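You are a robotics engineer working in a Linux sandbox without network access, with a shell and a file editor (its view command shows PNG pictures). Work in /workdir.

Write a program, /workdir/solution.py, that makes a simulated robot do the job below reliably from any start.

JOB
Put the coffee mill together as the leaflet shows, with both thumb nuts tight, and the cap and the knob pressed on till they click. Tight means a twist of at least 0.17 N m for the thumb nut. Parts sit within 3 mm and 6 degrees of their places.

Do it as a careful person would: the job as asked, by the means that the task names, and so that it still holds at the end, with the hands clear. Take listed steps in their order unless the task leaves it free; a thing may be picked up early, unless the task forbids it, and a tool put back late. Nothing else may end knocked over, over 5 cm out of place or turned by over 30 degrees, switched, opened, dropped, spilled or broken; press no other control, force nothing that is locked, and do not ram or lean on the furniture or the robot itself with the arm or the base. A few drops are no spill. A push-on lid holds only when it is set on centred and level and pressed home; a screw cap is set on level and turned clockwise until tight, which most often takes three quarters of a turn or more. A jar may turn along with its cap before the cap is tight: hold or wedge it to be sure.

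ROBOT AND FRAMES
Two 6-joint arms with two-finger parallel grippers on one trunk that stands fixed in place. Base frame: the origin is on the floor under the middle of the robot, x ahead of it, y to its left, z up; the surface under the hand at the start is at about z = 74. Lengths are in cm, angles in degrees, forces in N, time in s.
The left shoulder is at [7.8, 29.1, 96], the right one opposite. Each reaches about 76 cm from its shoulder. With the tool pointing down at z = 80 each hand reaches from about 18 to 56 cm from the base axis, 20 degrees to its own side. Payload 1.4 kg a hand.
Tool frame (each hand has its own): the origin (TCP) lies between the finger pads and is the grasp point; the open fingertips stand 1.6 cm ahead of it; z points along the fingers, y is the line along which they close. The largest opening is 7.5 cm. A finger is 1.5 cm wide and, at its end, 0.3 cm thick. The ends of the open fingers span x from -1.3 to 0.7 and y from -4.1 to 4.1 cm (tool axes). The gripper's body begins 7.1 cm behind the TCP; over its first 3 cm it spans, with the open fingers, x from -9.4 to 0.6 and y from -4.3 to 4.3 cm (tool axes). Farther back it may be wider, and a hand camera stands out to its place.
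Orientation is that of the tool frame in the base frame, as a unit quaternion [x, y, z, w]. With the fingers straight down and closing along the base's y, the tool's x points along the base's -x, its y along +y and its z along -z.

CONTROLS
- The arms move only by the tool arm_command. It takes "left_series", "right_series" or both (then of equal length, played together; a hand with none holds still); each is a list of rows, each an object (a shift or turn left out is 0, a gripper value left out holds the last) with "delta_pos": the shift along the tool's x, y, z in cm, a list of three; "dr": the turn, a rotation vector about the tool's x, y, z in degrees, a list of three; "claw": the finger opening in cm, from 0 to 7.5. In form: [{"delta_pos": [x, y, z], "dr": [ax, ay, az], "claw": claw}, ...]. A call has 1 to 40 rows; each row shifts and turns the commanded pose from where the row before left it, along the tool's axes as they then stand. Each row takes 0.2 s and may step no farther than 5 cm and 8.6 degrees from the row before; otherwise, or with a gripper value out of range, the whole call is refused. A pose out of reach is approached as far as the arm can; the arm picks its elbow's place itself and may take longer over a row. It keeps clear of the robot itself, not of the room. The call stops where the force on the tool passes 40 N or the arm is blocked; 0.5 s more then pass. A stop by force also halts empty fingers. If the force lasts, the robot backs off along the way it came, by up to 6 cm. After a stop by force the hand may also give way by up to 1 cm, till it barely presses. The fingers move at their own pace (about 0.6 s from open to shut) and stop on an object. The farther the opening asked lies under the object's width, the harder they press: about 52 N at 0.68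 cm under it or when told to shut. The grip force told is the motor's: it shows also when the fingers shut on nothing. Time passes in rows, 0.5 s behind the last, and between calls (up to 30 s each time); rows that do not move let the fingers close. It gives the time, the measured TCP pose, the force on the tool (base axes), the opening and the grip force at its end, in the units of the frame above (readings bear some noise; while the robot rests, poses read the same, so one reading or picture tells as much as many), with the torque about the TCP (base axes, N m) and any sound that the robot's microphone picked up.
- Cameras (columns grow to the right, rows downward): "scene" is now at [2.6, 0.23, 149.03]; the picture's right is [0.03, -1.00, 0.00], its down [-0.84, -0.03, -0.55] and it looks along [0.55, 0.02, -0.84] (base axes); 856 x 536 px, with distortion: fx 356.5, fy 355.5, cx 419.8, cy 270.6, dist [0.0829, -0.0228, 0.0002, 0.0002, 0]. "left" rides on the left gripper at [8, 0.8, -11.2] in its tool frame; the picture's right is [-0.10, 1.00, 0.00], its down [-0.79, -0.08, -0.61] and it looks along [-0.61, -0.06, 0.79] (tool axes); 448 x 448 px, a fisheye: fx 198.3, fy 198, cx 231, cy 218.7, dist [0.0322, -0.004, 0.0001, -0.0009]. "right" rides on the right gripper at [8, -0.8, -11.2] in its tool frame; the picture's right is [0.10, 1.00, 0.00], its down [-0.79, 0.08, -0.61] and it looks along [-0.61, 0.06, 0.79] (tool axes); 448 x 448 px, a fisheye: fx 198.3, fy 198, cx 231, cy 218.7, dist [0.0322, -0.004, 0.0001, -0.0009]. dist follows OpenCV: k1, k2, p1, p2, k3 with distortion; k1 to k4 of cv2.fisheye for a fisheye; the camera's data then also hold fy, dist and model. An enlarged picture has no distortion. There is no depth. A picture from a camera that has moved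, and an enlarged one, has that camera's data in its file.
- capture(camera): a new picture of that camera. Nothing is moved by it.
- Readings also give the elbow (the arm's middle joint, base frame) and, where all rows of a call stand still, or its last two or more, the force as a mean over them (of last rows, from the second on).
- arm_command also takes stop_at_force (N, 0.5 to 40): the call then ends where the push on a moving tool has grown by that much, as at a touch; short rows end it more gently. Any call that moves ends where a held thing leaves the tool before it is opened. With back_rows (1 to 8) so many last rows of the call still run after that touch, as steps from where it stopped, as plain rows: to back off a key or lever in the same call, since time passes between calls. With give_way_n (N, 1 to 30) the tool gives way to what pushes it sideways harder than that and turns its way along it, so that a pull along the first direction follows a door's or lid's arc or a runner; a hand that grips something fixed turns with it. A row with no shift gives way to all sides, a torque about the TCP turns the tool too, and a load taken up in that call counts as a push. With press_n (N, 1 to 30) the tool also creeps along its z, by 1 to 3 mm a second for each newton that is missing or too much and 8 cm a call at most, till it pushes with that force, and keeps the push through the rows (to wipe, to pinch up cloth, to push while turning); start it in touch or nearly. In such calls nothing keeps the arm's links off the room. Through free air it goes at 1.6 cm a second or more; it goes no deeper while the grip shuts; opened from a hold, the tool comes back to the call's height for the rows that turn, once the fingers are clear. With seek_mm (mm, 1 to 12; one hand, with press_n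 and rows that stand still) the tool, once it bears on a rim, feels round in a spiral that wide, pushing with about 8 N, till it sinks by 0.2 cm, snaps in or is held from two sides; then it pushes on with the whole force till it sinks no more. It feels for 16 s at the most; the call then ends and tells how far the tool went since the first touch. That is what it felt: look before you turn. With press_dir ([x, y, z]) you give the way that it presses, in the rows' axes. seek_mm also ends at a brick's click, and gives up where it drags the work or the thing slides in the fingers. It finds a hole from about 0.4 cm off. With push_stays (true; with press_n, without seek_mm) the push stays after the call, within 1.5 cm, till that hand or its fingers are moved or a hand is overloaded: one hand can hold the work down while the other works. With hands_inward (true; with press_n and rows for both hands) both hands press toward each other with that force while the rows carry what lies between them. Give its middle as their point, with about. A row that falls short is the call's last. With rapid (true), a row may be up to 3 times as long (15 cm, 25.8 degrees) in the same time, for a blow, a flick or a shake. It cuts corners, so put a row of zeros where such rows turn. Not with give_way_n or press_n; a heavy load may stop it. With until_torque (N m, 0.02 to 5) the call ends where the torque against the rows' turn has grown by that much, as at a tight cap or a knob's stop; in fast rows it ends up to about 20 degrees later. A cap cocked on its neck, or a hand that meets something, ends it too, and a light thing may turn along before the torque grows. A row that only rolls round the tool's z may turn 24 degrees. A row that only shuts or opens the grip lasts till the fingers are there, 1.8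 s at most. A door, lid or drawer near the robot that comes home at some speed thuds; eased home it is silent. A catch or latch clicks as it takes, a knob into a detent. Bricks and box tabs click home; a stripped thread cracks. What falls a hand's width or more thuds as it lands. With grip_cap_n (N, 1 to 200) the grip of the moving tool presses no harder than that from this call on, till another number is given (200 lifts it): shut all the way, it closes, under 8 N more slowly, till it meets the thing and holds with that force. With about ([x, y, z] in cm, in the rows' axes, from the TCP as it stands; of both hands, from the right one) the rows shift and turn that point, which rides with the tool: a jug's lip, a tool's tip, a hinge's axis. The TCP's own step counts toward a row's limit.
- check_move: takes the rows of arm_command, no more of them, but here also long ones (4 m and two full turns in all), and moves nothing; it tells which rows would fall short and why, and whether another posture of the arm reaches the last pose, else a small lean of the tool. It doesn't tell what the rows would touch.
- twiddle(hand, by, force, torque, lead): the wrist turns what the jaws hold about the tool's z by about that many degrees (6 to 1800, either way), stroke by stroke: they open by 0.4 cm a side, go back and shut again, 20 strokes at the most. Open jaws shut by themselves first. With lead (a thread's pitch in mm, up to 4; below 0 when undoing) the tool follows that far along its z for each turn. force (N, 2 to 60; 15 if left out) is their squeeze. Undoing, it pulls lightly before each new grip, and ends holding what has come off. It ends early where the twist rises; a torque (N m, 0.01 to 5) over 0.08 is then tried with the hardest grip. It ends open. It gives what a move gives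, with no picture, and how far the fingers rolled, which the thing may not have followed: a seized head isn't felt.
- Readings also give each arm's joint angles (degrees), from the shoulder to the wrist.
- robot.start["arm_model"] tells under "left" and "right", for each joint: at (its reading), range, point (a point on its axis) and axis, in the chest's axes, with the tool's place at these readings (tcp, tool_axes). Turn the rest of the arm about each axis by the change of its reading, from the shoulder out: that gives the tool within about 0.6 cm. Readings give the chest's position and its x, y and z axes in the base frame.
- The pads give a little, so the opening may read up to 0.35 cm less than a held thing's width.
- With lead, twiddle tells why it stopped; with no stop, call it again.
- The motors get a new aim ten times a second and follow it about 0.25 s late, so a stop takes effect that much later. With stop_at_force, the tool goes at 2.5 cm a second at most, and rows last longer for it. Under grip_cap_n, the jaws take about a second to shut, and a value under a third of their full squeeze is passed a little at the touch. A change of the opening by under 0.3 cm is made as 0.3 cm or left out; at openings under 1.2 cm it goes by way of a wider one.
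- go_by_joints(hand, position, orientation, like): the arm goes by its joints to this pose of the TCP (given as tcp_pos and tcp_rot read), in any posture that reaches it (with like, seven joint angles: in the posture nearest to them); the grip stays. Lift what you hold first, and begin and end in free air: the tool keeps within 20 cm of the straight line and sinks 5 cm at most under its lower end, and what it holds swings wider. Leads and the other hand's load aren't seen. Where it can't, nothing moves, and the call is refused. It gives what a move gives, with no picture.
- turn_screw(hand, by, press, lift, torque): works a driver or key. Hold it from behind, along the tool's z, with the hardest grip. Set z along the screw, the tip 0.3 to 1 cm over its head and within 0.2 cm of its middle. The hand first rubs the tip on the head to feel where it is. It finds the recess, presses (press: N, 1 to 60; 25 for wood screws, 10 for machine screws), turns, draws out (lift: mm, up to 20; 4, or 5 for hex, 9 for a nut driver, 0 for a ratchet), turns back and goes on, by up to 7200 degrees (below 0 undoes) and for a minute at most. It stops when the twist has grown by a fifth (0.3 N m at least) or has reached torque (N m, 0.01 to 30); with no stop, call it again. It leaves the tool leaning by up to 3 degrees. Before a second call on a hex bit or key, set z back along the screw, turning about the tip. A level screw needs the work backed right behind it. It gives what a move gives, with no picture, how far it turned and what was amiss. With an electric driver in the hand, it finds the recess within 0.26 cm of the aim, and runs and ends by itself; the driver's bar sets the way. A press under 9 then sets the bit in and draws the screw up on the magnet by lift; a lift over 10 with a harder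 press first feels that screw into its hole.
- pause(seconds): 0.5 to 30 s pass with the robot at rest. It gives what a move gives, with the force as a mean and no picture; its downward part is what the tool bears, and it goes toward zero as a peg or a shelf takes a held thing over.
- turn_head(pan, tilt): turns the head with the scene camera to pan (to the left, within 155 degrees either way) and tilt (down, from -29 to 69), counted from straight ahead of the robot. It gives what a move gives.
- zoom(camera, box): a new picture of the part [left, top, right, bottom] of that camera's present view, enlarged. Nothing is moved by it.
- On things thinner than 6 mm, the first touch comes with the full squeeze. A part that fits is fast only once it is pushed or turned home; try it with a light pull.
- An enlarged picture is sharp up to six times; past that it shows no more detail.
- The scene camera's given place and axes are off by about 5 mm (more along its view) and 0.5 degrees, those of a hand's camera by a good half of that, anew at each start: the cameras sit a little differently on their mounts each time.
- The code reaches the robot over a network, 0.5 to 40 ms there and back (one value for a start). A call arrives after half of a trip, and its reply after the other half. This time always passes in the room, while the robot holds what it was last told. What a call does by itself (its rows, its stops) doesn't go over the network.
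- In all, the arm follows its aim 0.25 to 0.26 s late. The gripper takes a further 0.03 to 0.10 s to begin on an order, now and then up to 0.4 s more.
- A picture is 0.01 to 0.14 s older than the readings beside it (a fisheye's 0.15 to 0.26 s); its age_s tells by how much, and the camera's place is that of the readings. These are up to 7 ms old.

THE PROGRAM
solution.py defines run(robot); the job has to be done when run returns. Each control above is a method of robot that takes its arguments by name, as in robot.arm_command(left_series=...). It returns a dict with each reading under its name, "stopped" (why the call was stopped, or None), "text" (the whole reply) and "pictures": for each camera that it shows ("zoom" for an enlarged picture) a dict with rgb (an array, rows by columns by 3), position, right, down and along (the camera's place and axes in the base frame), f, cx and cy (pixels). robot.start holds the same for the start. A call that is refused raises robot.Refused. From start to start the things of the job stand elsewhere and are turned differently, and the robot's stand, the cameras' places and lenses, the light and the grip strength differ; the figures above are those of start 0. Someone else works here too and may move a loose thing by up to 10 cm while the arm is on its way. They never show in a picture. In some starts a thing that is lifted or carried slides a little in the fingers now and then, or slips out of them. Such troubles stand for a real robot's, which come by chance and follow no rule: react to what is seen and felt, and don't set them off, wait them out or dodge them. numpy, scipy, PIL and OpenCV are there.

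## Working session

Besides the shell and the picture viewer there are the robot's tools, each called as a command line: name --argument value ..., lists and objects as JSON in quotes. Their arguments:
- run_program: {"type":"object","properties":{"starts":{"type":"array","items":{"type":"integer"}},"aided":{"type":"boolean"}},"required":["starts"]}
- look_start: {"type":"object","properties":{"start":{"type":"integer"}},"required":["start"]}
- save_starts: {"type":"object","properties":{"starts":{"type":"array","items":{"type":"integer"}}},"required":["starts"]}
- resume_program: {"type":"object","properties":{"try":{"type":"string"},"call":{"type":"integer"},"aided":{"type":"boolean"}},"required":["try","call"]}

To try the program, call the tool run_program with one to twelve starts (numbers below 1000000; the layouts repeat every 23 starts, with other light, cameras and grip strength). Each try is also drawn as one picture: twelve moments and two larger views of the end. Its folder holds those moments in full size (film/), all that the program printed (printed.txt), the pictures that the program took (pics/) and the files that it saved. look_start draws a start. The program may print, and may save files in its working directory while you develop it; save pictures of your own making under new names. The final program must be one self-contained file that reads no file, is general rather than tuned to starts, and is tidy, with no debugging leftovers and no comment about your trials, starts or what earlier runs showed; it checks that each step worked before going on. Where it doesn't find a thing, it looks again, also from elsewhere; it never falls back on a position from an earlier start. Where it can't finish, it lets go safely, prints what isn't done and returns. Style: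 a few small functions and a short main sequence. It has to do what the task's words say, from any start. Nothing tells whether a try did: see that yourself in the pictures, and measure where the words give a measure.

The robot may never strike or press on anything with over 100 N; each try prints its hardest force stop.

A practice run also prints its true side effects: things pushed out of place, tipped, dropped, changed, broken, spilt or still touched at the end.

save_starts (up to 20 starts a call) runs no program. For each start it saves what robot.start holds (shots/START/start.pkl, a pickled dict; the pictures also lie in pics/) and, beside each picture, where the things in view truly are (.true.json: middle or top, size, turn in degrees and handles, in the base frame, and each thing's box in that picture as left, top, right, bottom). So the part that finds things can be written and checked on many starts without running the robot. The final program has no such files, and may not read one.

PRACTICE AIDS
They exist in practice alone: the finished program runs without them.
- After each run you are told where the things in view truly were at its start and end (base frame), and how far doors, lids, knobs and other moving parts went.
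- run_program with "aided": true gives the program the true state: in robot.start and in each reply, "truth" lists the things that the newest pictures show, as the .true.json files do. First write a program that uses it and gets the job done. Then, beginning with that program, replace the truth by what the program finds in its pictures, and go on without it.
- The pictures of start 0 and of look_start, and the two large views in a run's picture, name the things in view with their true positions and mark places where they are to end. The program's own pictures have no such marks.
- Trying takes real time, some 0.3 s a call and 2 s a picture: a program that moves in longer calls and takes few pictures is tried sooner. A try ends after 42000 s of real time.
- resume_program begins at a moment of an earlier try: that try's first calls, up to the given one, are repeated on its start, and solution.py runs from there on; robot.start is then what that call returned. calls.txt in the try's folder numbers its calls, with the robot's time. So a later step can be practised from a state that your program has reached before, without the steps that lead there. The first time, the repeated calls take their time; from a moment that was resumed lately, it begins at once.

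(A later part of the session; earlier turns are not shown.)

View /workdir/tmp/m.jpg

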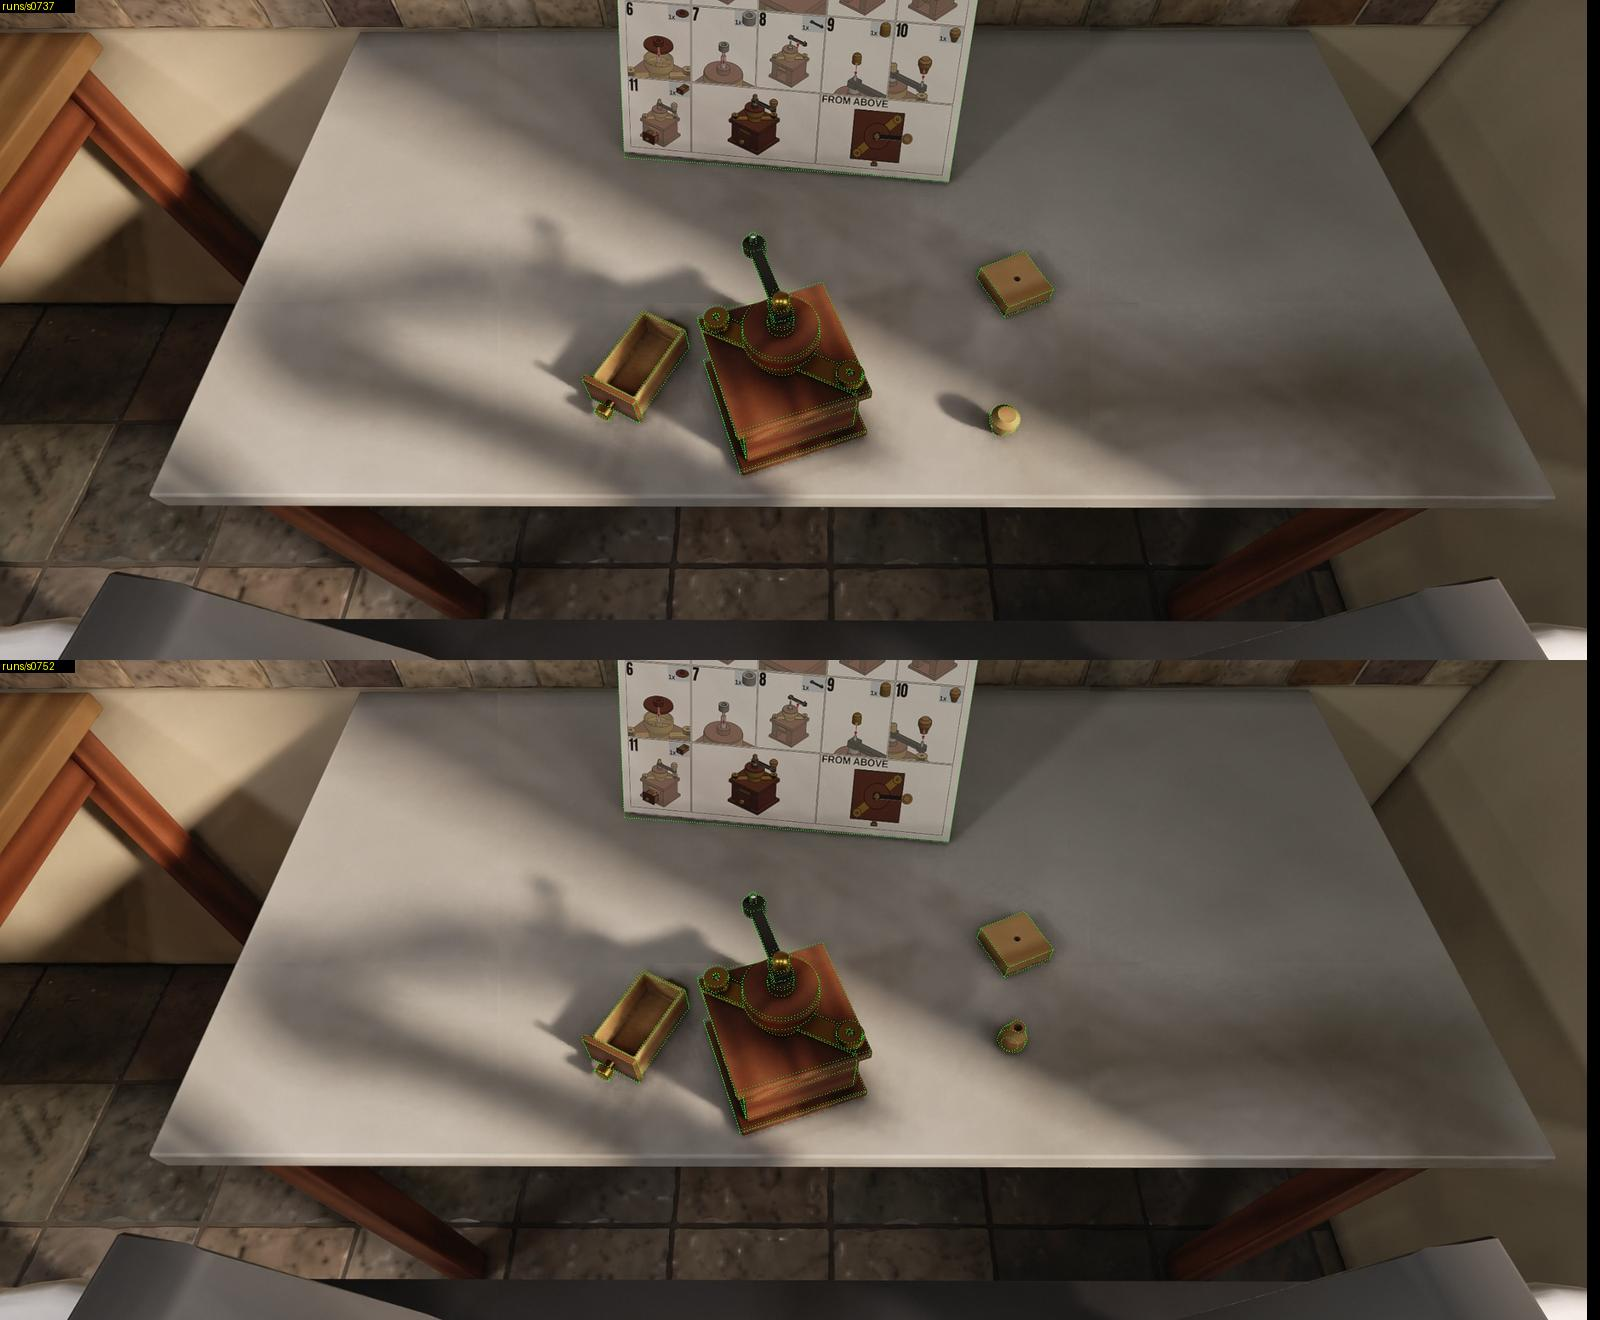

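```bash
cd /workdir; cat src/i_steps.py src/j_main.py
```

```text
# ---------------------------------------------------------------- looking things over

LARGE = ["drawer", "hopper", "lid"]
SMALL = ["shaft", "crank", "ring", "knob", "nut", "nut", "cap", "spacer"]
TOPS = {"case": (4.3, DECK), "holder": (1.7, 2), "lid": (2.1, 0.706)}  # how far out and how high a part may rest on them


def find_mill(bench, view):
    found = find(view, ["case"], known=[bench.mill] * bool(bench.mill))
    if not found:
        raise Trouble("the case is not in sight")
    case, period = found[0], 90
    if not bench.mill or not bench.mill.parts:
        case, period = Thing("case", case.pose), 180
        face_case(case, [view.enlarge(around(corners(case.shapes), 1.5))])
    if bench.mill:
        bench.mill.pose = case.pose @ turn(z=period * round((yaw(bench.mill.pose) - yaw(case.pose)) / period))
    else:
        bench.mill, bench.table = case, view.table
    view.hide(bench.mill.shapes)


def find_parts(bench, view, fallen, known=()):
    """Adds the missing things that a view shows: the large ones, the shaft in its holder, and then the small ones."""
    def add(things):
        for thing in things:
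            if not any(overlap(thing, other) for other in bench.loose):
                (bench.fixed if thing.kind == "holder" else bench.loose).append(thing)

    add(find(view, bench.missing(["holder", *LARGE]), fallen, known, bench.doubted))
    for shaft in [Thing("shaft", shift(z=1) @ thing.pose) for thing in bench.fixed if thing.kind == "holder" and bench.missing(["shaft"])]:
        if locate(shaft.model, shaft.pose, view.picture, [0.1, 0.1, 0.1, 1.5, 1.5, 2], view.hidden).share > LEAST_SHARE:
            bench.loose.append(shaft)
            view.hide(shaft.shapes)
    add(find(view, bench.missing(SMALL), fallen, known, bench.doubted))


def survey(bench):
    """Finds the things on the table with the head's camera. What the hands have measured of the mill stays if it agrees."""
    bench.park()
    view, again = overview(bench.robot, bench.skew, bench.table), bool(bench.mill)
    measured = again and bench.mill.pose
    find_mill(bench, view)
    if again and norm(gap(measured, bench.mill.pose) * [1, 1, 1, 0.3, 0.3, 0.3]) < 0.8:
        bench.mill.pose = measured
    known = [thing for thing in bench.things if not any(alike(thing, other) for other in bench.doubted)]
    bench.loose, bench.fixed = [], find(view, ["leaflet"], known=known)
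    find_parts(bench, view, again, known)


def look_around(bench, kinds):
    """Searches for missing parts with the hands' cameras, first where the head cannot see."""
    spots = [(x, y) for x in (22, 38, 54) for y in (-13, 13, -38, 38) if bench.table.margin([x, y]) > -8]
    for side, spot in [*((side, behind(bench.mill)) for side in SHOULDER), *((nearer(spot), spot) for spot in spots)]:
        if not bench.missing(kinds):
            return
        arm = bench.use(side)
        bench.travel(arm, viewpoint(side, np.r_[spot, TABLE + 12], 0, 20, 50), claw=7.5)
        view = View(arm.picture(carry(standing(*spot), [(15, 0, 0), (0, 15, 0), (-12, 0, 0), (0, -15, 0)])), arm.picture, bench.table)
        view.hide(arm.hand())
        for thing in bench.things:
            seen = locate(thing.model, thing.pose, view.picture, ON_TABLE + [0, 0, 0.2, 0, 0, 0], view.hidden)
            view.hide(posed(thing.model, seen.pose if seen.share > LEAST_SHARE else thing.pose))
        find_parts(bench, view, True)


def look_on_top(bench, kind):
    """Searches for a part that has dropped onto another thing."""
    bench.park()
    view = overview(bench.robot, bench.skew, bench.table)
    view.hide([shape for thing in bench.things for shape in thing.shapes])
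    for thing in [thing for thing in bench.things if thing.kind in TOPS]:
        out, height = TOPS[thing.kind]
        spots = carry(thing.pose, [(x, y, height) for x, y in itertools.product((-out, 0, out), repeat=2) if x or y])
        part = view.look_closer(kind, spots, out / 3.5, bench.doubted, thing.points[thing.points[:, 2] > spots[0, 2] + 0.4])
        if part:
            return bench.loose.append(part)
    raise Trouble(f"the {kind} is nowhere to be seen")


def learn_arms(bench):
    """Learns the errors of the arms and the head, and where the case has its opening, from three looks with each hand."""
    case, first, pictures = bench.mill, bench.mill.pose, []
    for side in SHOULDER:
        arm = bench.use(side)
        bench.travel(arm, viewpoint(side, top_of(case), 0, 10, 30), claw=7.5)
        arm.find_fingers()
        arm.expect(ON_TABLE)
        for view in (0, 10, 30), (-30, 20, 55), (30, 30, 55):
            bench.view_mill(arm, *view)
            pictures.append(arm.picture(around(corners(case.shapes), 1)))
    face_case(case, pictures)
    skew = shift(*gap(first, case.pose)[:2])
    bench.skew = skew @ bench.skew
    for thing in bench.loose + bench.fixed:
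        thing.pose = skew @ thing.pose


# ---------------------------------------------------------------- setting the case where the arms can work on it


def clear_site(bench, site):
    """Takes away the parts that the case would push along, or that the mill would put out of reach."""
    def in_way(thing):
        return moves and swept(case, place(site)[:2], thing) < 1.5 or not pickable(thing, [mill_before(thing.kind, site)])

    case, moves = bench.mill, not at_site(bench.mill, site)
    track = [Thing("case", pose) for pose in slide_way(case.pose, site)[::4]]
    for _ in SEATS:
        things = [thing for thing in bench.loose if thing.kind != "shaft" and in_way(thing) and pickable(thing, bench.things)]
        if not things:
            return
        stop_over(bench, things[0], site, track)


def at_site(case, site, within=1.2):
    return norm(gap(case.pose, site) * [1, 1, 0, 0, 0, 0.3]) < within


def slide_case(bench, arm, grip, way):
    """Pinches the deck between its bore and its edge, takes most of the case's weight and slides it along the way."""
    case, goal = bench.mill, way[-1] @ grip.pose
    lift = (0, 0, 5.5), place(inv(grip.pose))
    reach_for(bench, arm, case, grip, opening(grip), 2.5)
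    with arm.leaving(np.array([0, 0, 2])):
        reach_down(arm, case, grip)
        arm.grip(0)
        arm.follow([arm.pose, *way @ grip.pose], *lift)
        aim = goal
        for _ in range(3):
            if abs(arm.width - grip.width) > 0.8:
                raise Trouble("the fingers lost the case")
            arm.play(shaken([arm.posture(aim, *lift)] * 6, 1.2, 0))
            aim = nudged(aim, gap(arm.pose, goal).clip(-2, 2) * [0.8, 0.8, 0, 0, 0, 0.8])
        slid = arm.pose @ inv(grip.pose)
        case.pose = standing(*place(slid @ shift(z=DECK))[:2], yaw(slid))
        arm.follow([case.pose @ grip.pose])
    arm.expect(ON_TABLE)
    bench.watch_mill(arm)


def set_case(bench):
    """Brings the case to a site where the arms can do every step."""
    put_back(bench)
    case, hiding = bench.mill, bool(bench.missing(LARGE + SMALL))
    look_around(bench, LARGE + SMALL)
    if bench.missing(["shaft"]):
        raise Trouble("the shaft is nowhere to be seen")
    site = choose_site(case, bench.loose, bench.fixed, bench.table, hiding)
    clear_site(bench, site)
    for within in np.linspace(1.2, 2.4, 7):
        if at_site(case, site, within):
            return
        side, grip, way = plan_slide(case, site, bench.points(case))
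        slide_case(bench, bench.use(side), grip, way)
    raise Trouble("the case does not follow the hand")


# ---------------------------------------------------------------- fitting the parts

SPOTS = np.mgrid[-0.45:0.46:0.03, -0.45:0.46:0.03].reshape(2, -1).T


def feel_for_hole(arm, tool, where, push, most_twist):
    """Pecks at the likeliest spots, one after the other and with more and more twist, till the load sinks in."""
    level, odds, spot = where()[2], np.exp(-0.5 * (norm(SPOTS, axis=1) / 0.13)**2), np.zeros(2)
    for k in range(16):
        for tried in spot, where()[:2]:
            odds *= 1 - 0.5 * np.exp(-0.5 * (norm(SPOTS - tried, axis=1) / 0.08)**2)
        spot, twist = SPOTS[odds.argmax()], most_twist * np.clip(k - 1, 0, 6) / 6
        sweep = [tool(*spot, level, angle * (-1)**k) for angle in np.linspace(0, twist, 3 + int(twist / 4))]
        sweep = [arm.posture(pose, push) for pose in itertools.takewhile(lambda pose: comfort(arm.side, pose) > -2, sweep)]
        up = arm.posture(tool(*where()[:2], level + 0.5))
        down = [arm.posture(tool(*spot, level + height)) for height in np.linspace(0.35, 0, 8)]
        pressed = [arm.posture(tool(*spot, level), push * share) for share in (0.3, 0.6)]
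        arm.play([up, up] + shaken(down, 0.9, 0.5) + shaken(pressed + sweep + sweep[::-1], 0.7, 0))
        if where()[2] < level - 0.25:
            return
    raise Trouble(f"the {arm.load.kind} does not go on")


def slide_home(arm, home, axes, seat):
    """Slides the load down the z of the axes to its home in short steps; where it is held up, it feels for the hole."""
    def tool(x, y, z, twist=0):
        return shift(*axes @ [x, y, z]) @ home @ turn(z=twist) @ inv(arm.load.pose)

    def where():
        return gap(home, arm.pose @ arm.load.pose)[:3] @ axes

    aside = np.zeros(2)
    if seat.step:
        arm.ease(tool(*aside, seat.way))
    for _ in range(25):
        aim = max(where()[2] - min(0.55 + seat.way / 4, 1), -0.15)
        arm.ease(tool(*aside, aim))
        if where()[2] > aim + 0.55:
            feel_for_hole(arm, tool, where, -2 * axes[:, 2], seat.twist)
            aside = where()[:2]
        elif aim < 0:
            return
    raise Trouble(f"the {arm.load.kind} does not go home")


def check_seated(bench, arm, part, tilting=0.5):
    """Looks whether a part sits on the mill where it should, and gives its pose there."""
    for _ in range(3):
        rest = Thing("case", bench.mill.pose, [other for other in bench.mill.parts if other is not part])
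        thing = Thing(part.kind, rest.pose @ part.pose)
        seen = arm.see(thing, [0.1, 0.1, 0.1, tilting, tilting, 2], rest.shapes + arm.hand(), corners(thing.shapes)).pose
        sight = place(seen) - place(arm.pose @ arm.mount)
        aside = norm(np.cross(gap(thing.pose, seen)[:3], sight / norm(sight)))
        if aside < (0.55 if part.kind == "drawer" else 0.35) and tilt(inv(thing.pose) @ seen) < 15:
            return inv(rest.pose) @ seen
        bench.watch_mill(arm)
    raise Trouble(f"the {part.kind} does not sit right")


def look_for(bench, part):
    """Searches for a part that the head does not see: on its seat, all over the table, and on the other things."""
    for side in SHOULDER:
        with contextlib.suppress(Trouble):
            arm = bench.use(side)
            arm.expect(ON_TABLE)
            bench.view_mill(arm)
            check_seated(bench, arm, part)
            return bench.mill.parts.append(part)
    kinds = [part.kind] * (bench.mill.count(part.kind) + 1)
    with contextlib.suppress(Trouble):
        look_around(bench, kinds)
    if bench.missing(kinds):
        look_on_top(bench, part.kind)


def see_crank(bench, arm, crank):
    """Looks where the crank's pin is, and turns and tilts the crank on the shaft to suit."""
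    pin, hub = carry(check_seated(bench, arm, crank, 2), (PIN, 0, 1.08)), seated("crank").pose
    crank.pose = hub @ turn(z=bearing(pin)) @ turn(y=np.degrees((hub[2, 3] + 1.08 - pin[2]) / PIN))
    return pin


def put_on(bench, arm):
    """Fits the load to the mill."""
    mill, part, seat = bench.mill, Thing(arm.load.kind, arm.errand), SEATS[arm.load.kind]

    def tool(distance):
        return seat.before(distance) @ part.pose @ inv(arm.load.pose)

    bench.approach(arm, tool(seat.way + 2.5))
    arm.see_load(mill.shapes)
    arm.settle(mill.pose @ tool(seat.way + 1), 0.2)
    arm.see_load(mill.shapes)
    bench.watch_mill(arm)
    if part.kind == "knob":
        part.pose = shift(*see_crank(bench, arm, mill.part("crank")) - place(part.pose)) @ part.pose
    arm.settle(mill.pose @ tool(seat.way + 0.3))
    axes = (mill.pose @ seat.axes)[:3, :3]
    with arm.leaving(1.5 * axes[:, 2]):
        slide_home(arm, mill.pose @ part.pose, axes, seat)
        if part.kind == "hopper":  # its play on the studs is taken up so that the shaft leans away from the crank
            arm.ease(mill.pose @ shift(-0.3) @ tool(0))
        arm.let_go()
    part.pose = shift(z=-seat.drop) @ part.pose
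    (see_crank if part.kind == "crank" else check_seated)(bench, arm, part)
    mill.parts.append(part)


def fit(bench, kind):
    """Brings a loose part to its seat, by a stop on the table if one arm cannot do that in one grip."""
    mill, count = bench.mill, bench.mill.count(kind) + 1
    for arm in bench.arms.values():
        if arm.load and arm.errand is not None:
            return put_on(bench, arm)
    put_back(bench)
    clear_site(bench, mill.pose)
    base = mill.part("crank") if kind == "knob" else seated(SEATS[kind].base)
    ways = ways_in(kind, base.pose, open_places(mill, kind))
    for least in ENOUGH, 2, 2, 2:
        if bench.missing([kind] * count):
            look_for(bench, Thing(kind, shift(z=-SEATS[kind].drop) @ ways[0, 0]))
        if mill.count(kind) == count:
            return
        things = [thing for thing in bench.loose if thing.kind == kind]
        for thing in things:
            plan = plan_carry(thing, mill.pose @ ways, bench.points(thing), least)
            if plan:
                side, grip, k = plan
                pick_up(bench, bench.use(side), thing, grip, ways[k, 0])
                return put_on(bench, bench.arms[side])
        if kind == "shaft" and not lying(things[0]):
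            set_case(bench)
        else:
            stop_over(bench, things[0], mill.pose)
    raise Trouble(f"no arm can bring the {kind} to its place")


# ---------------------------------------------------------------- making the parts fast

TIGHT = 0.4  # N m as read, with the wrist's friction in it
WIND_UP = 0.025  # N m for each degree that the hand turns on at a tight nut
NUT_HOME, PITCH = 10.06, 0.1


def screw_down(arm, nut, stroke, length):
    """Whole strokes while the nut is still high on its stud; then short turns, with a reading of the twist after each."""
    angle, twists, lift = 0, [0], 0.1
    arm.grip(0)
    while twists[-1] < TIGHT and sum(twist > 0.68 * TIGHT for twist in twists[-12:]) < 6:
        if angle >= length:
            arm.follow([stroke(angle)])
            arm.follow([shift(z=lift) @ stroke(max(back, 0)) for back in np.arange(angle, -16, -8)], claw=3.3)
            arm.grip(0)
            angle, lift = 0, np.clip(lift + 0.6 * gap(arm.pose, stroke(0))[2], -0.4, 0.6)
        to_go = (nut.pose[2, 3] - NUT_HOME) / PITCH * 360
        if not 1.9 < arm.width < 2.45 or to_go < -2500:
            raise Trouble("the nut does not follow the fingers")
        step = min(length - angle, max(to_go - 450, (TIGHT - max(*twists[-2:], 0.08)) / WIND_UP, 3))
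        reply = arm.follow([stroke(on) for on in np.linspace(angle, angle + step, int(step / 8) + 2)[1:]], force=(0, 0, -4))
        twists.append(reply[arm.side + "_wrist_torque"][2])
        angle, nut.pose = angle + step, shift(z=-PITCH * step / 360) @ nut.pose
    arm.follow([arm.pose])


def tighten(bench):
    """Screws the last nut down."""
    def stroke(angle):
        return shift(z=max(nut.pose[2, 3] - NUT_HOME - 0.35, 0)) @ mill.pose @ stud @ turn(z=-angle) @ STROKES[lean, first]

    mill, nut = bench.mill, bench.mill.part("nut")
    stud = turn(z=bearing(place(nut.pose)) - 45) @ shift(5, 5, NUT_HOME + 0.2)
    lengths = np.array([stroke_lengths(side, mill.pose @ stud) for side in SHOULDER])
    (side, lean, first), length = np.unravel_index(lengths.argmax(), lengths.shape), lengths.max()
    if length < 20:
        raise Trouble("no arm gets at the nut")
    arm, up = bench.use(list(SHOULDER)[side]), shift(z=2.2)
    bench.approach(arm, inv(mill.pose) @ up @ stroke(length / 2), claw=3.3)
    for angles in np.arange(length / 2, length, 8), np.arange(length, 0, -8):
        arm.follow([up @ stroke(angle) for angle in angles])
        bench.watch_mill(arm)
    arm.settle(up @ stroke(0), 0.15)
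    with arm.leaving(np.array([0, 0, 1])):
        arm.ease(stroke(0))
        screw_down(arm, nut, stroke, length)
    nut.pose = shift(*place(nut.pose)[:2], NUT_HOME)
    arm.expect(ON_TABLE)
    bench.watch_mill(arm)
    check_seated(bench, arm, nut)


def choose_way(bench, ways, width):
    """The arm for, and the best of, some ways that are given in the mill's frame."""
    choice = best_way(bench.mill.pose @ ways, width, bench.points(bench.mill), 1)
    if not choice:
        raise Trouble("no arm gets at the mill")
    return bench.use(choice[0]), ways[choice[1]]


def latched(bench):
    """How many parts have been heard to click on, and not to pop off again."""
    return bench.heard["snap"] + bench.heard["click"] - bench.heard["pop"]


def press_cap(bench):
    """Presses on top of the cap with the shut fingers as upright as can be, harder and harder till it clicks."""
    mill, presses = bench.mill, seated("cap").pose @ PRESSES
    ways = next((ways for ways in presses if best_way(mill.pose @ ways, 0.3, bench.points(mill))), np.vstack(presses))
    arm, (touch, close, above) = choose_way(bench, ways, 0.3)
    bench.approach(arm, above, claw=0.25)
    arm.settle(mill.pose @ above, 0.2)
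    bench.watch_mill(arm)
    arm.settle(mill.pose @ close)
    with arm.leaving(np.array([0, 0, 2.5])):
        arm.ease(mill.pose @ touch)
        start = arm.pose
        for force in range(3, 37, 3):
            arm.follow([start] * 2, force=(0, 0, -force))
            if latched(bench) > mill.count("knob"):
                return
    raise Trouble("the cap did not click")


def turn_crank(mill, angle):
    for part in mill.part("crank"), mill.part("knob"):
        part.pose = turn(z=angle) @ part.pose


def pinch_knob(bench):
    """Pinches the knob onto the crank, as a push from above would lever the cap off, and turns the crank towards straight."""
    mill, off = bench.mill, yaw(bench.mill.part("crank").pose)
    back, ways = -np.clip(off + 0.7 * np.sign(off), -25, 25), seated("crank").pose @ turn(z=off) @ PINCHES
    arm, (pinch, before, straighter, _) = choose_way(bench, np.hstack([ways, turn(z=back) @ ways]), 7)
    bench.approach(arm, before, claw=7.2)
    arm.settle(mill.pose @ before, 0.15)
    try:
        arm.ease(mill.pose @ pinch)
        for force in 6, 12, 18, 25, 35, 50:
            arm.grip(0, force)
            if latched(bench) > 1:
                break
        if abs(arm.width - 4.25) > 0.3:
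            raise Trouble("the knob did not go home")
        if abs(off) > 1.2:
            arm.move(mill.pose @ straighter, 0.2)
            turn_crank(mill, back)
    finally:
        arm.grip(7.2)
        arm.move(arm.pose @ shift(z=-5.5), 0.8)
    return arm


def press_knob(bench):
    """Presses the knob on, and looks whether it and the cap sit and the crank points as in the leaflet."""
    crank, cap, knob = map(bench.mill.part, ("crank", "cap", "knob"))
    for within in 1.8, 2.5, 4:
        arm = pinch_knob(bench)
        bench.view_mill(arm)
        knob.pose = shift(*see_crank(bench, arm, crank) - [0, 0, 0.2])
        check_seated(bench, arm, knob)
        check_seated(bench, arm, cap)
        if bench.heard["pop"] and latched(bench) < 2:
            press_cap(bench)
        elif abs(yaw(crank.pose)) < within:
            return
    raise Trouble("the crank does not point as in the leaflet")


def shut_drawer(bench):
    """Pushes the drawer home by its knob."""
    mill, drawer = bench.mill, bench.mill.part("drawer")
    arm, (shut, before) = choose_way(bench, PUSHES, 0.4)
    bench.approach(arm, before, claw=0.4)
    arm.settle(mill.pose @ before, 0.15)
    with arm.leaving(carry(turn(z=yaw(mill.pose)), (0, -0.5, 0.3))):
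        arm.ease(mill.pose @ shift(y=0.5) @ shut)
        arm.play(shaken([arm.posture(arm.pose, 4 * mill.pose[:3, 1])] * 8, 0.8, 0))
        drawer.pose = shift(0, SHUT, drawer.pose[2, 3])
    bench.approach(arm, shift(z=9) @ before, claw=6)
    check_seated(bench, arm, drawer)


def check_crank(bench):
    """With the hands clear, looks all round the shaft for the crank, which any touch turns, and sets it straight again."""
    mill, crank, knob = bench.mill, bench.mill.part("crank"), bench.mill.part("knob")
    for within in 2.5, 3.5, 5:
        bench.park()
        picture = overview(bench.robot, bench.skew, bench.table).enlarge(around(top_of(mill) - [0, 0, 6], 14))
        body = Thing("case", mill.pose, [part for part in mill.parts if part not in (crank, knob)])
        body.pose = locate(body.model, body.pose, picture, ON_TABLE + [0, 0, 0.3, 0.2, 0.2, 0]).pose
        fits = [locate(crank.shapes + knob.shapes, body.pose @ turn(z=angle), picture, [0.1, 0.1, 0.1, 0.2, 0.2, 5], body.shapes)
                for angle in ROUND]
        seen = max(fits, key=lambda fit: fit.share)
        if seen.share < LEAST_SHARE:
            raise Trouble("the crank is not in sight")
        turn_crank(mill, yaw(inv(body.pose) @ seen.pose))
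        if abs(yaw(crank.pose)) < within:
            return
        press_knob(bench)
    raise Trouble("the crank does not stay as in the leaflet")


# ---------------------------------------------------------------- the job

STEPS = [
    ("looking the case over", learn_arms), ("setting the case within reach", set_case),
    ("the shaft", fit, "shaft"), ("the ring burr", fit, "ring"), ("the hopper", fit, "hopper"),
    ("the first nut", fit, "nut"), ("tightening it", tighten), ("the second nut", fit, "nut"), ("tightening it", tighten),
    ("the lid", fit, "lid"), ("the spacer", fit, "spacer"), ("the crank", fit, "crank"),
    ("the cap", fit, "cap"), ("pressing it on", press_cap), ("the knob", fit, "knob"), ("pressing it on", press_knob),
    ("the drawer", fit, "drawer"), ("shutting it", shut_drawer), ("checking the crank", check_crank),
]


def attempt(bench, step, *details):
    """Does a step, after a look over the table if it works there. After trouble it tries again: once with the part in hand,
    then with a new look and another grip."""
    bench.tried = []
    for again in range(7):
        try:
            if again > 1:
                put_back(bench)
            if (again or step in (learn_arms, set_case, fit)) and not any(arm.load for arm in bench.arms.values()):
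                survey(bench)
            step(bench, *details)
            return True
        except Trouble as trouble:
            print("Trouble:", trouble)
            while bench.tried:
                bench.tried.pop().dislike += 5
    return False


def run(robot):
    bench = Bench(robot)
    for k, (_, *step) in enumerate(STEPS):
        if not attempt(bench, *step):
            print("Not done:", ", ".join(name for name, *_ in STEPS[k:]))
            break
    for last in put_back, Bench.park:
        with contextlib.suppress(Trouble):
            last(bench)
```

```bash
cd /workdir; cat dev/mk.py; cat dev/ed.py; cat src/e_arm.py
```

```text
"""mk.py [final] [stub] [stop=K] [resume=RUN:K] [extra=file]: builds solution.py"""
import sys, glob, pickle, base64, zlib
o = dict((a.split('=') + [1])[:2] for a in sys.argv[1:])
s = ''.join(open(f).read() for f in sorted(glob.glob('/workdir/src/[a-z]_*.py')))
if 'final' not in o:
    if 'stub' in o: s += '\n' + open('/workdir/dev/stub.py').read()
    s += '\n' + open('/workdir/dev/debug.py').read() + f"\nSTOP = {o.get('stop', 99)}\nRESUME = None\nSKIP = [{o.get('skip', '')}]\n"
    if 'resume' in o:
        run, k = o['resume'].split(':'); st = pickle.load(open(glob.glob(f'/workdir/runs/{run}*')[0] + '/states.pkl', 'rb'))[int(k)]
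        s += f"RESUME = {k}, pickle.loads(zlib.decompress(base64.b64decode({base64.b64encode(zlib.compress(pickle.dumps(st)))!r})))\n"; print('resume at call', st['call'])
    if 'extra' in o: s += open(o['extra']).read()
open('/workdir/solution.py', 'w').write(s); compile(s, 'solution', 'exec')
def sub(f,a,b):
    import glob
    f=glob.glob(f'/workdir/src/{f}*.py')[0] if '/' not in f else f
    s=open(f).read(); assert s.count(a)==1,(f,a,s.count(a)); open(f,'w').write(s.replace(a,b))
def redef(f,start,end,new):
    import glob
    f=glob.glob(f'/workdir/src/{f}*.py')[0] if '/' not in f else f
    s=open(f).read(); a=s.index(start); b=s.index(end,a+1) if end else len(s); open(f,'w').write(s[:a]+new+s[b:])
# ---------------------------------------------------------------- cameras and arms

STIFFNESS = np.array([60, 68, 70, 14, 5, 3.5])  # of each joint, N m a radian
SHAKE = np.array([0.4, 1, -1.2, 0.6, 0.6, 0.7])  # degrees that free each joint from its friction
DRIFT = np.diag([0.05] * 6 + [0.02] * 6 + [0.08, 0.08, 0.05, 0.05, 0.05, 0.2])**2  # of the errors and a thing between looks
LEAST_SHARE = 0.45


def zoom(robot, camera, pose, points):
    """An enlarged picture that takes in the points, from a camera that is at the pose."""
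    lens, local = robot.start["pictures"][camera], carry(inv(pose), points)
    size, flat = np.array(lens["rgb"].shape[1::-1]), (local[:, :2] / local[:, 2:].clip(1)).clip(-1.2, 1.2)
    height = size[1] * max((np.ptp(flat, axis=0) / size).max(), 1 / (6 * lens["f"]))
    ends = (flat.min(0) + flat.max(0)) / 2 + [[0, -height / 2], [0, height / 2]]
    aside = norm(ends, axis=1)[:, None]
    out = np.arctan(aside) if lens.get("model") == "fisheye" else aside
    pixels = [lens["cx"], lens["cy"]] + lens["f"] * ends * (out + lens["dist"][0] * out**3) / aside
    part = np.r_[(pixels.min(0) - [8, 0]).clip(0, size - 16), (pixels.max(0) + [8, 0]).clip(16, size)]
    return robot.zoom(camera=camera, box=part.tolist())["pictures"]["zoom"]


def around(points, margin):
    return (np.reshape(points, (-1, 1, 3)) + margin * np.r_[np.eye(3), -np.eye(3)]).reshape(-1, 3)


def line(start, end, step):
    """Poses from after the start to the end, at most a step (cm) or twice as many degrees apart."""
    change = gap(start, end)
    count = int(max(norm(change[:3]), norm(change[3:]) / 2) / step) + 1
    return [nudged(start, change * (k + 1) / count) for k in range(count)]


def shaken(postures, first, last):
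    """The postures with a shake that goes from one strength to another."""
    return [q + SHAKE * (-1)**k * size for k, (q, size) in enumerate(zip(postures, np.linspace(first, last, len(postures))))]


class Arm:
    """An arm that learns from its camera how far its readings are off."""

    def __init__(self, robot, side, heard):
        self.robot, self.side, self.heard = robot, side, heard
        self.read(robot.start)
        self.hold(None)
        self.aim = tool_pose(side, self.angles, as_told=True)
        self.mount = inv(self.aim) @ camera_pose(robot.start["pictures"][side])
        ERRORS[side], ties = np.zeros(12), np.eye(12)
        ties[6:9, :6] = -jacobian(side, joints(side, hand_pose(SHOULDER[side] + [40, 0, -12], 0, 0)))[:3]
        self.doubt = ties @ np.diag([1, 0.6, 0.7, 3.5, 2.5, 2, 0.4, 0.4, 0.4, 0.2, 0.8, 0.1])**2 @ ties.T

    def hold(self, load, origin=None, errand=None):
        """Notes the part in the fingers, where it stood, and its home on the mill. Only an empty hand's sag is known."""
        self.load, self.origin, self.errand, self.load_width = load, origin, errand, self.width
        self.sag, self.samples = np.zeros(6), 0 if load else 3

    def read(self, reply):
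        pose = shift(*reply[self.side + "_tcp_pos"])
        pose[:3, :3] = Rotation.from_quat(reply[self.side + "_tcp_rot"]).as_matrix()
        self.angles, self.width = joints(self.side, pose, as_told=True), reply[self.side + "_grip_width"]
        self.borne = reply[self.side + "_contact_force"][2] > 6  # the tool or its load stands on something

    @property
    def pose(self):
        return tool_pose(self.side, self.angles)

    def play(self, postures, claw=None, **options):
        """Sets the fingers, then aims the joints at one posture a row. Gives the robot's reply."""
        rows = [] if claw is None else [{"claw": float(np.clip(claw, 0, 7.5))}]
        for angles in postures:
            for pose in line(self.aim, tool_pose(self.side, angles, as_told=True), 4.25):
                step = inv(self.aim) @ pose  # the robot takes it to two decimals
                rows.append({"delta_pos": place(step).round(2).tolist(), "dr": rotvec(step).round(2).tolist()})
                self.aim = self.aim @ shift(*rows[-1]["delta_pos"]) @ turn(*rows[-1]["dr"])
        for first in range(0, len(rows), 40):
            reply = self.robot.arm_command(**{self.side + "_series": rows[first:first + 40]}, **options)
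            self.read(reply)
            self.heard.update(re.findall(r"\w+", reply["text"].partition("heard:")[2].partition("\n")[0]))
            if reply["stopped"] or "out of reach" in reply["text"]:
                self.relax()
                break
        if self.load and ("left the tool" in reply["text"] or self.width < max(0.6 * self.load_width - 0.15, 0.03)):
            kind = self.load.kind
            self.let_go()
            raise Trouble(f"the {kind} slipped out of the fingers")
        return reply

    def relax(self):
        """Aims the arm at where it is."""
        self.aim, self.sag = tool_pose(self.side, self.angles, as_told=True), np.zeros(6)
        with contextlib.suppress(self.robot.Refused):
            self.read(self.robot.go_by_joints(hand=self.side, position=place(self.aim).tolist(),
                                              orientation=Rotation.from_matrix(self.aim[:3, :3]).as_quat().tolist()))

    def posture(self, pose, force=(0, 0, 0), at=(0, 0, 0)):
        """What to aim the joints at, to be at a pose and push with a force (N) at a point in the tool's frame."""
        angles = joints(self.side, pose)
        torques = np.degrees((lever(pose[:3, :3] @ at) @ jacobian(self.side, angles))[:3].T @ force) / 100
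        return angles + self.sag + np.degrees(torques / STIFFNESS)

    def follow(self, poses, force=(0, 0, 0), at=(0, 0, 0), **options):
        return self.play([self.posture(pose, force, at) for pose in [*poses, poses[-1]]], **options)

    def move(self, goal, step=1.0, **options):
        return self.follow(line(self.pose, goal, step), **options)

    def ease(self, goal):
        """Goes to a pose close by, with a dying shake that keeps the joints from sticking short of it."""
        *way, last = (self.posture(pose) for pose in line(self.pose, goal, 0.4))
        self.play(shaken(way[::-1], -0.6, -0.6)[::-1] + shaken([last] * 7, 0.9, 0.2) + [last] * 2)

    def settle(self, goal, within=0.08, at_worst=0.45):
        """Goes exactly to a pose in free air, and learns on the way how the arm sags."""
        before, self.samples = self.sag, min(self.samples, 3)
        for _ in range(4):
            self.ease(goal)
            miss, self.samples = norm(gap(self.pose, goal)[:3] * [1, 1, 0.7]), self.samples + 1
            if self.borne and miss > 0.5:
                break
            self.sag = (self.sag + (joints(self.side, goal) - self.angles) * max(1 / self.samples, miss / (miss + 0.4))).clip(-4, 4)
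            if miss < within:
                return
        if miss > at_worst:
            self.sag = before
            raise Trouble("the hand did not get to its place")

    def grip(self, width, force=200):
        self.play([joints(self.side, self.aim, as_told=True)], claw=width, grip_cap_n=force)

    def let_go(self):
        self.hold(None)
        self.follow([self.pose], claw=self.width + 1)

    @contextlib.contextmanager
    def leaving(self, way):
        """Whatever happens at the work, the hand then goes off straight, by this way from where it began."""
        start, width = self.pose, None if self.load else self.width
        try:
            yield
        finally:
            along = way / norm(way)
            self.move(shift(*along * (along @ (place(start) + way - place(self.pose)))) @ self.pose, 0.8,
                      claw=None if self.load else width)

    def hand(self):
        return posed(fingers(self.width) + PALM + (self.load.shapes if self.load else []), self.pose)

    def picture(self, points):
        return Picture(zoom(self.robot, self.side, self.pose @ self.mount, points), self.pose @ self.mount)

    def find_fingers(self):
        """Learns where the camera sits on the hand."""
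        picture = self.picture(around(carry(self.pose, [[0, -4, 0], [0, 4, 0]]), 1.2))
        fit = locate(fingers(self.width), self.pose, picture, [0.35, 0.35, 0.35, 0.25, 0.25, 0.25])
        self.mount = inv(fit.pose) @ picture.pose

    def see(self, thing, spread, others, focus, drops=(0,)):
        """Where a thing, expected within a spread of its pose, shows in a picture of the focus; or else in wider ones,
        as if it had dropped by so much."""
        fits, wide = [], 2.5 * np.asarray(spread) + [0.2, 0.2, 0.1, 0, 0, 1]
        for spread, margin, drop in (np.asarray(spread), 0.4, 0), *((wide, 2.2, drop) for drop in drops):
            picture = self.picture(around(focus - [0, 0, drop], margin + 2 * spread[:2].max()))
            fit = locate(thing.model, shift(z=-drop) @ thing.pose, picture, spread, others)
            if spread[:3].max() > 0.9:
                fit = locate(thing.model, fit.pose, picture, spread / 2, others)
            fit = refine(thing.model, fit.pose, [picture], spread + [1, 1, 1, 3, 3, 3], others, reach=3)
            if fit.count > 0.5 * len(picture.trace(thing.model, thing.pose, others, 4)[0]):
                fits.append(fit)
                if fit.share > LEAST_SHARE + 0.15:
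                    break
        best = max(fits, key=lambda fit: fit.share, default=None)
        if not best or best.share < LEAST_SHARE:
            raise Trouble(f"the {thing.kind} is not where it should be")
        return fits[0] if norm(gap(fits[0].pose, best.pose) * [1, 1, 1, 0.03, 0.03, 0]) < 0.25 else best

    def see_load(self, others):
        """Learns how the load lies in the fingers. One that is not seen there is to be put back; so is a hopper that has
        slid, as its hub is short."""
        load, errand, self.errand = Thing(self.load.kind, self.pose @ self.load.pose), self.errand, None
        focus, others = corners(load.shapes), others + posed(fingers(self.width), self.pose)
        drops = 0, *np.arange(1.5, focus[:, 2].max() - carry(self.pose, (0, 0, 1.6))[2], 1.2)
        self.load.pose = inv(self.pose) @ self.see(load, [0.15, 0.15, 0.15, 2, 2, 2], others, focus, drops).pose
        if load.kind == "hopper" and gap(load.pose, self.pose @ self.load.pose)[2] < -0.4:
            raise Trouble("the hopper has slid in the fingers")
        self.errand = errand

    def expect(self, spread):
        """Begins to watch a new thing, whose pose is known within a spread."""
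        self.doubt = block_diag(self.doubt[:12, :12], np.diag(spread)**2)

    def watch(self, thing, others, focus):
        """Looks at a thing, and corrects its pose and the arm's errors together (a Kalman filter)."""
        middle, size = (focus.min(0) + focus.max(0)) / 2, np.ptp(focus, axis=0)
        own = lever(middle - place(thing.pose))
        slopes = np.c_[lever(middle - place(self.pose)) @ jacobian(self.side, self.angles),
                       lever(middle - SHOULDER[self.side]), -own]
        self.doubt = self.doubt + DRIFT
        expected = slopes @ self.doubt @ slopes.T
        seen = self.see(thing, np.sqrt(np.diag(expected)) + [0.05, 0.05, 0.05, 0.1, 0.1, 0.3], others + self.hand(), focus)
        depth = (middle - place(self.pose @ self.mount)) * (0.002 + 0.015 / size.max())
        noise = block_diag((0.02 + 0.003 * norm(middle - place(self.pose)))**2 * np.eye(3) + np.outer(depth, depth),
                           np.diag(0.1 + 20 / np.array([size.max(), size.max(), size[:2].max()])**2)**2)
        noise, surprise = noise + own @ seen.doubt @ own.T, own @ gap(seen.pose, thing.pose)
        if surprise @ inv(expected + noise) @ surprise > 50:  # the thing has been moved
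            self.doubt[12:, 12:] += np.diag(gap(seen.pose, thing.pose) * [3, 3, 0, 0, 0, 3])**2
        gain = self.doubt @ slopes.T @ inv(slopes @ self.doubt @ slopes.T + noise)
        change = gain @ surprise
        self.doubt = self.doubt - gain @ slopes @ self.doubt
        ERRORS[self.side], thing.pose = ERRORS[self.side] + change[:12], nudged(thing.pose, change[12:])
```

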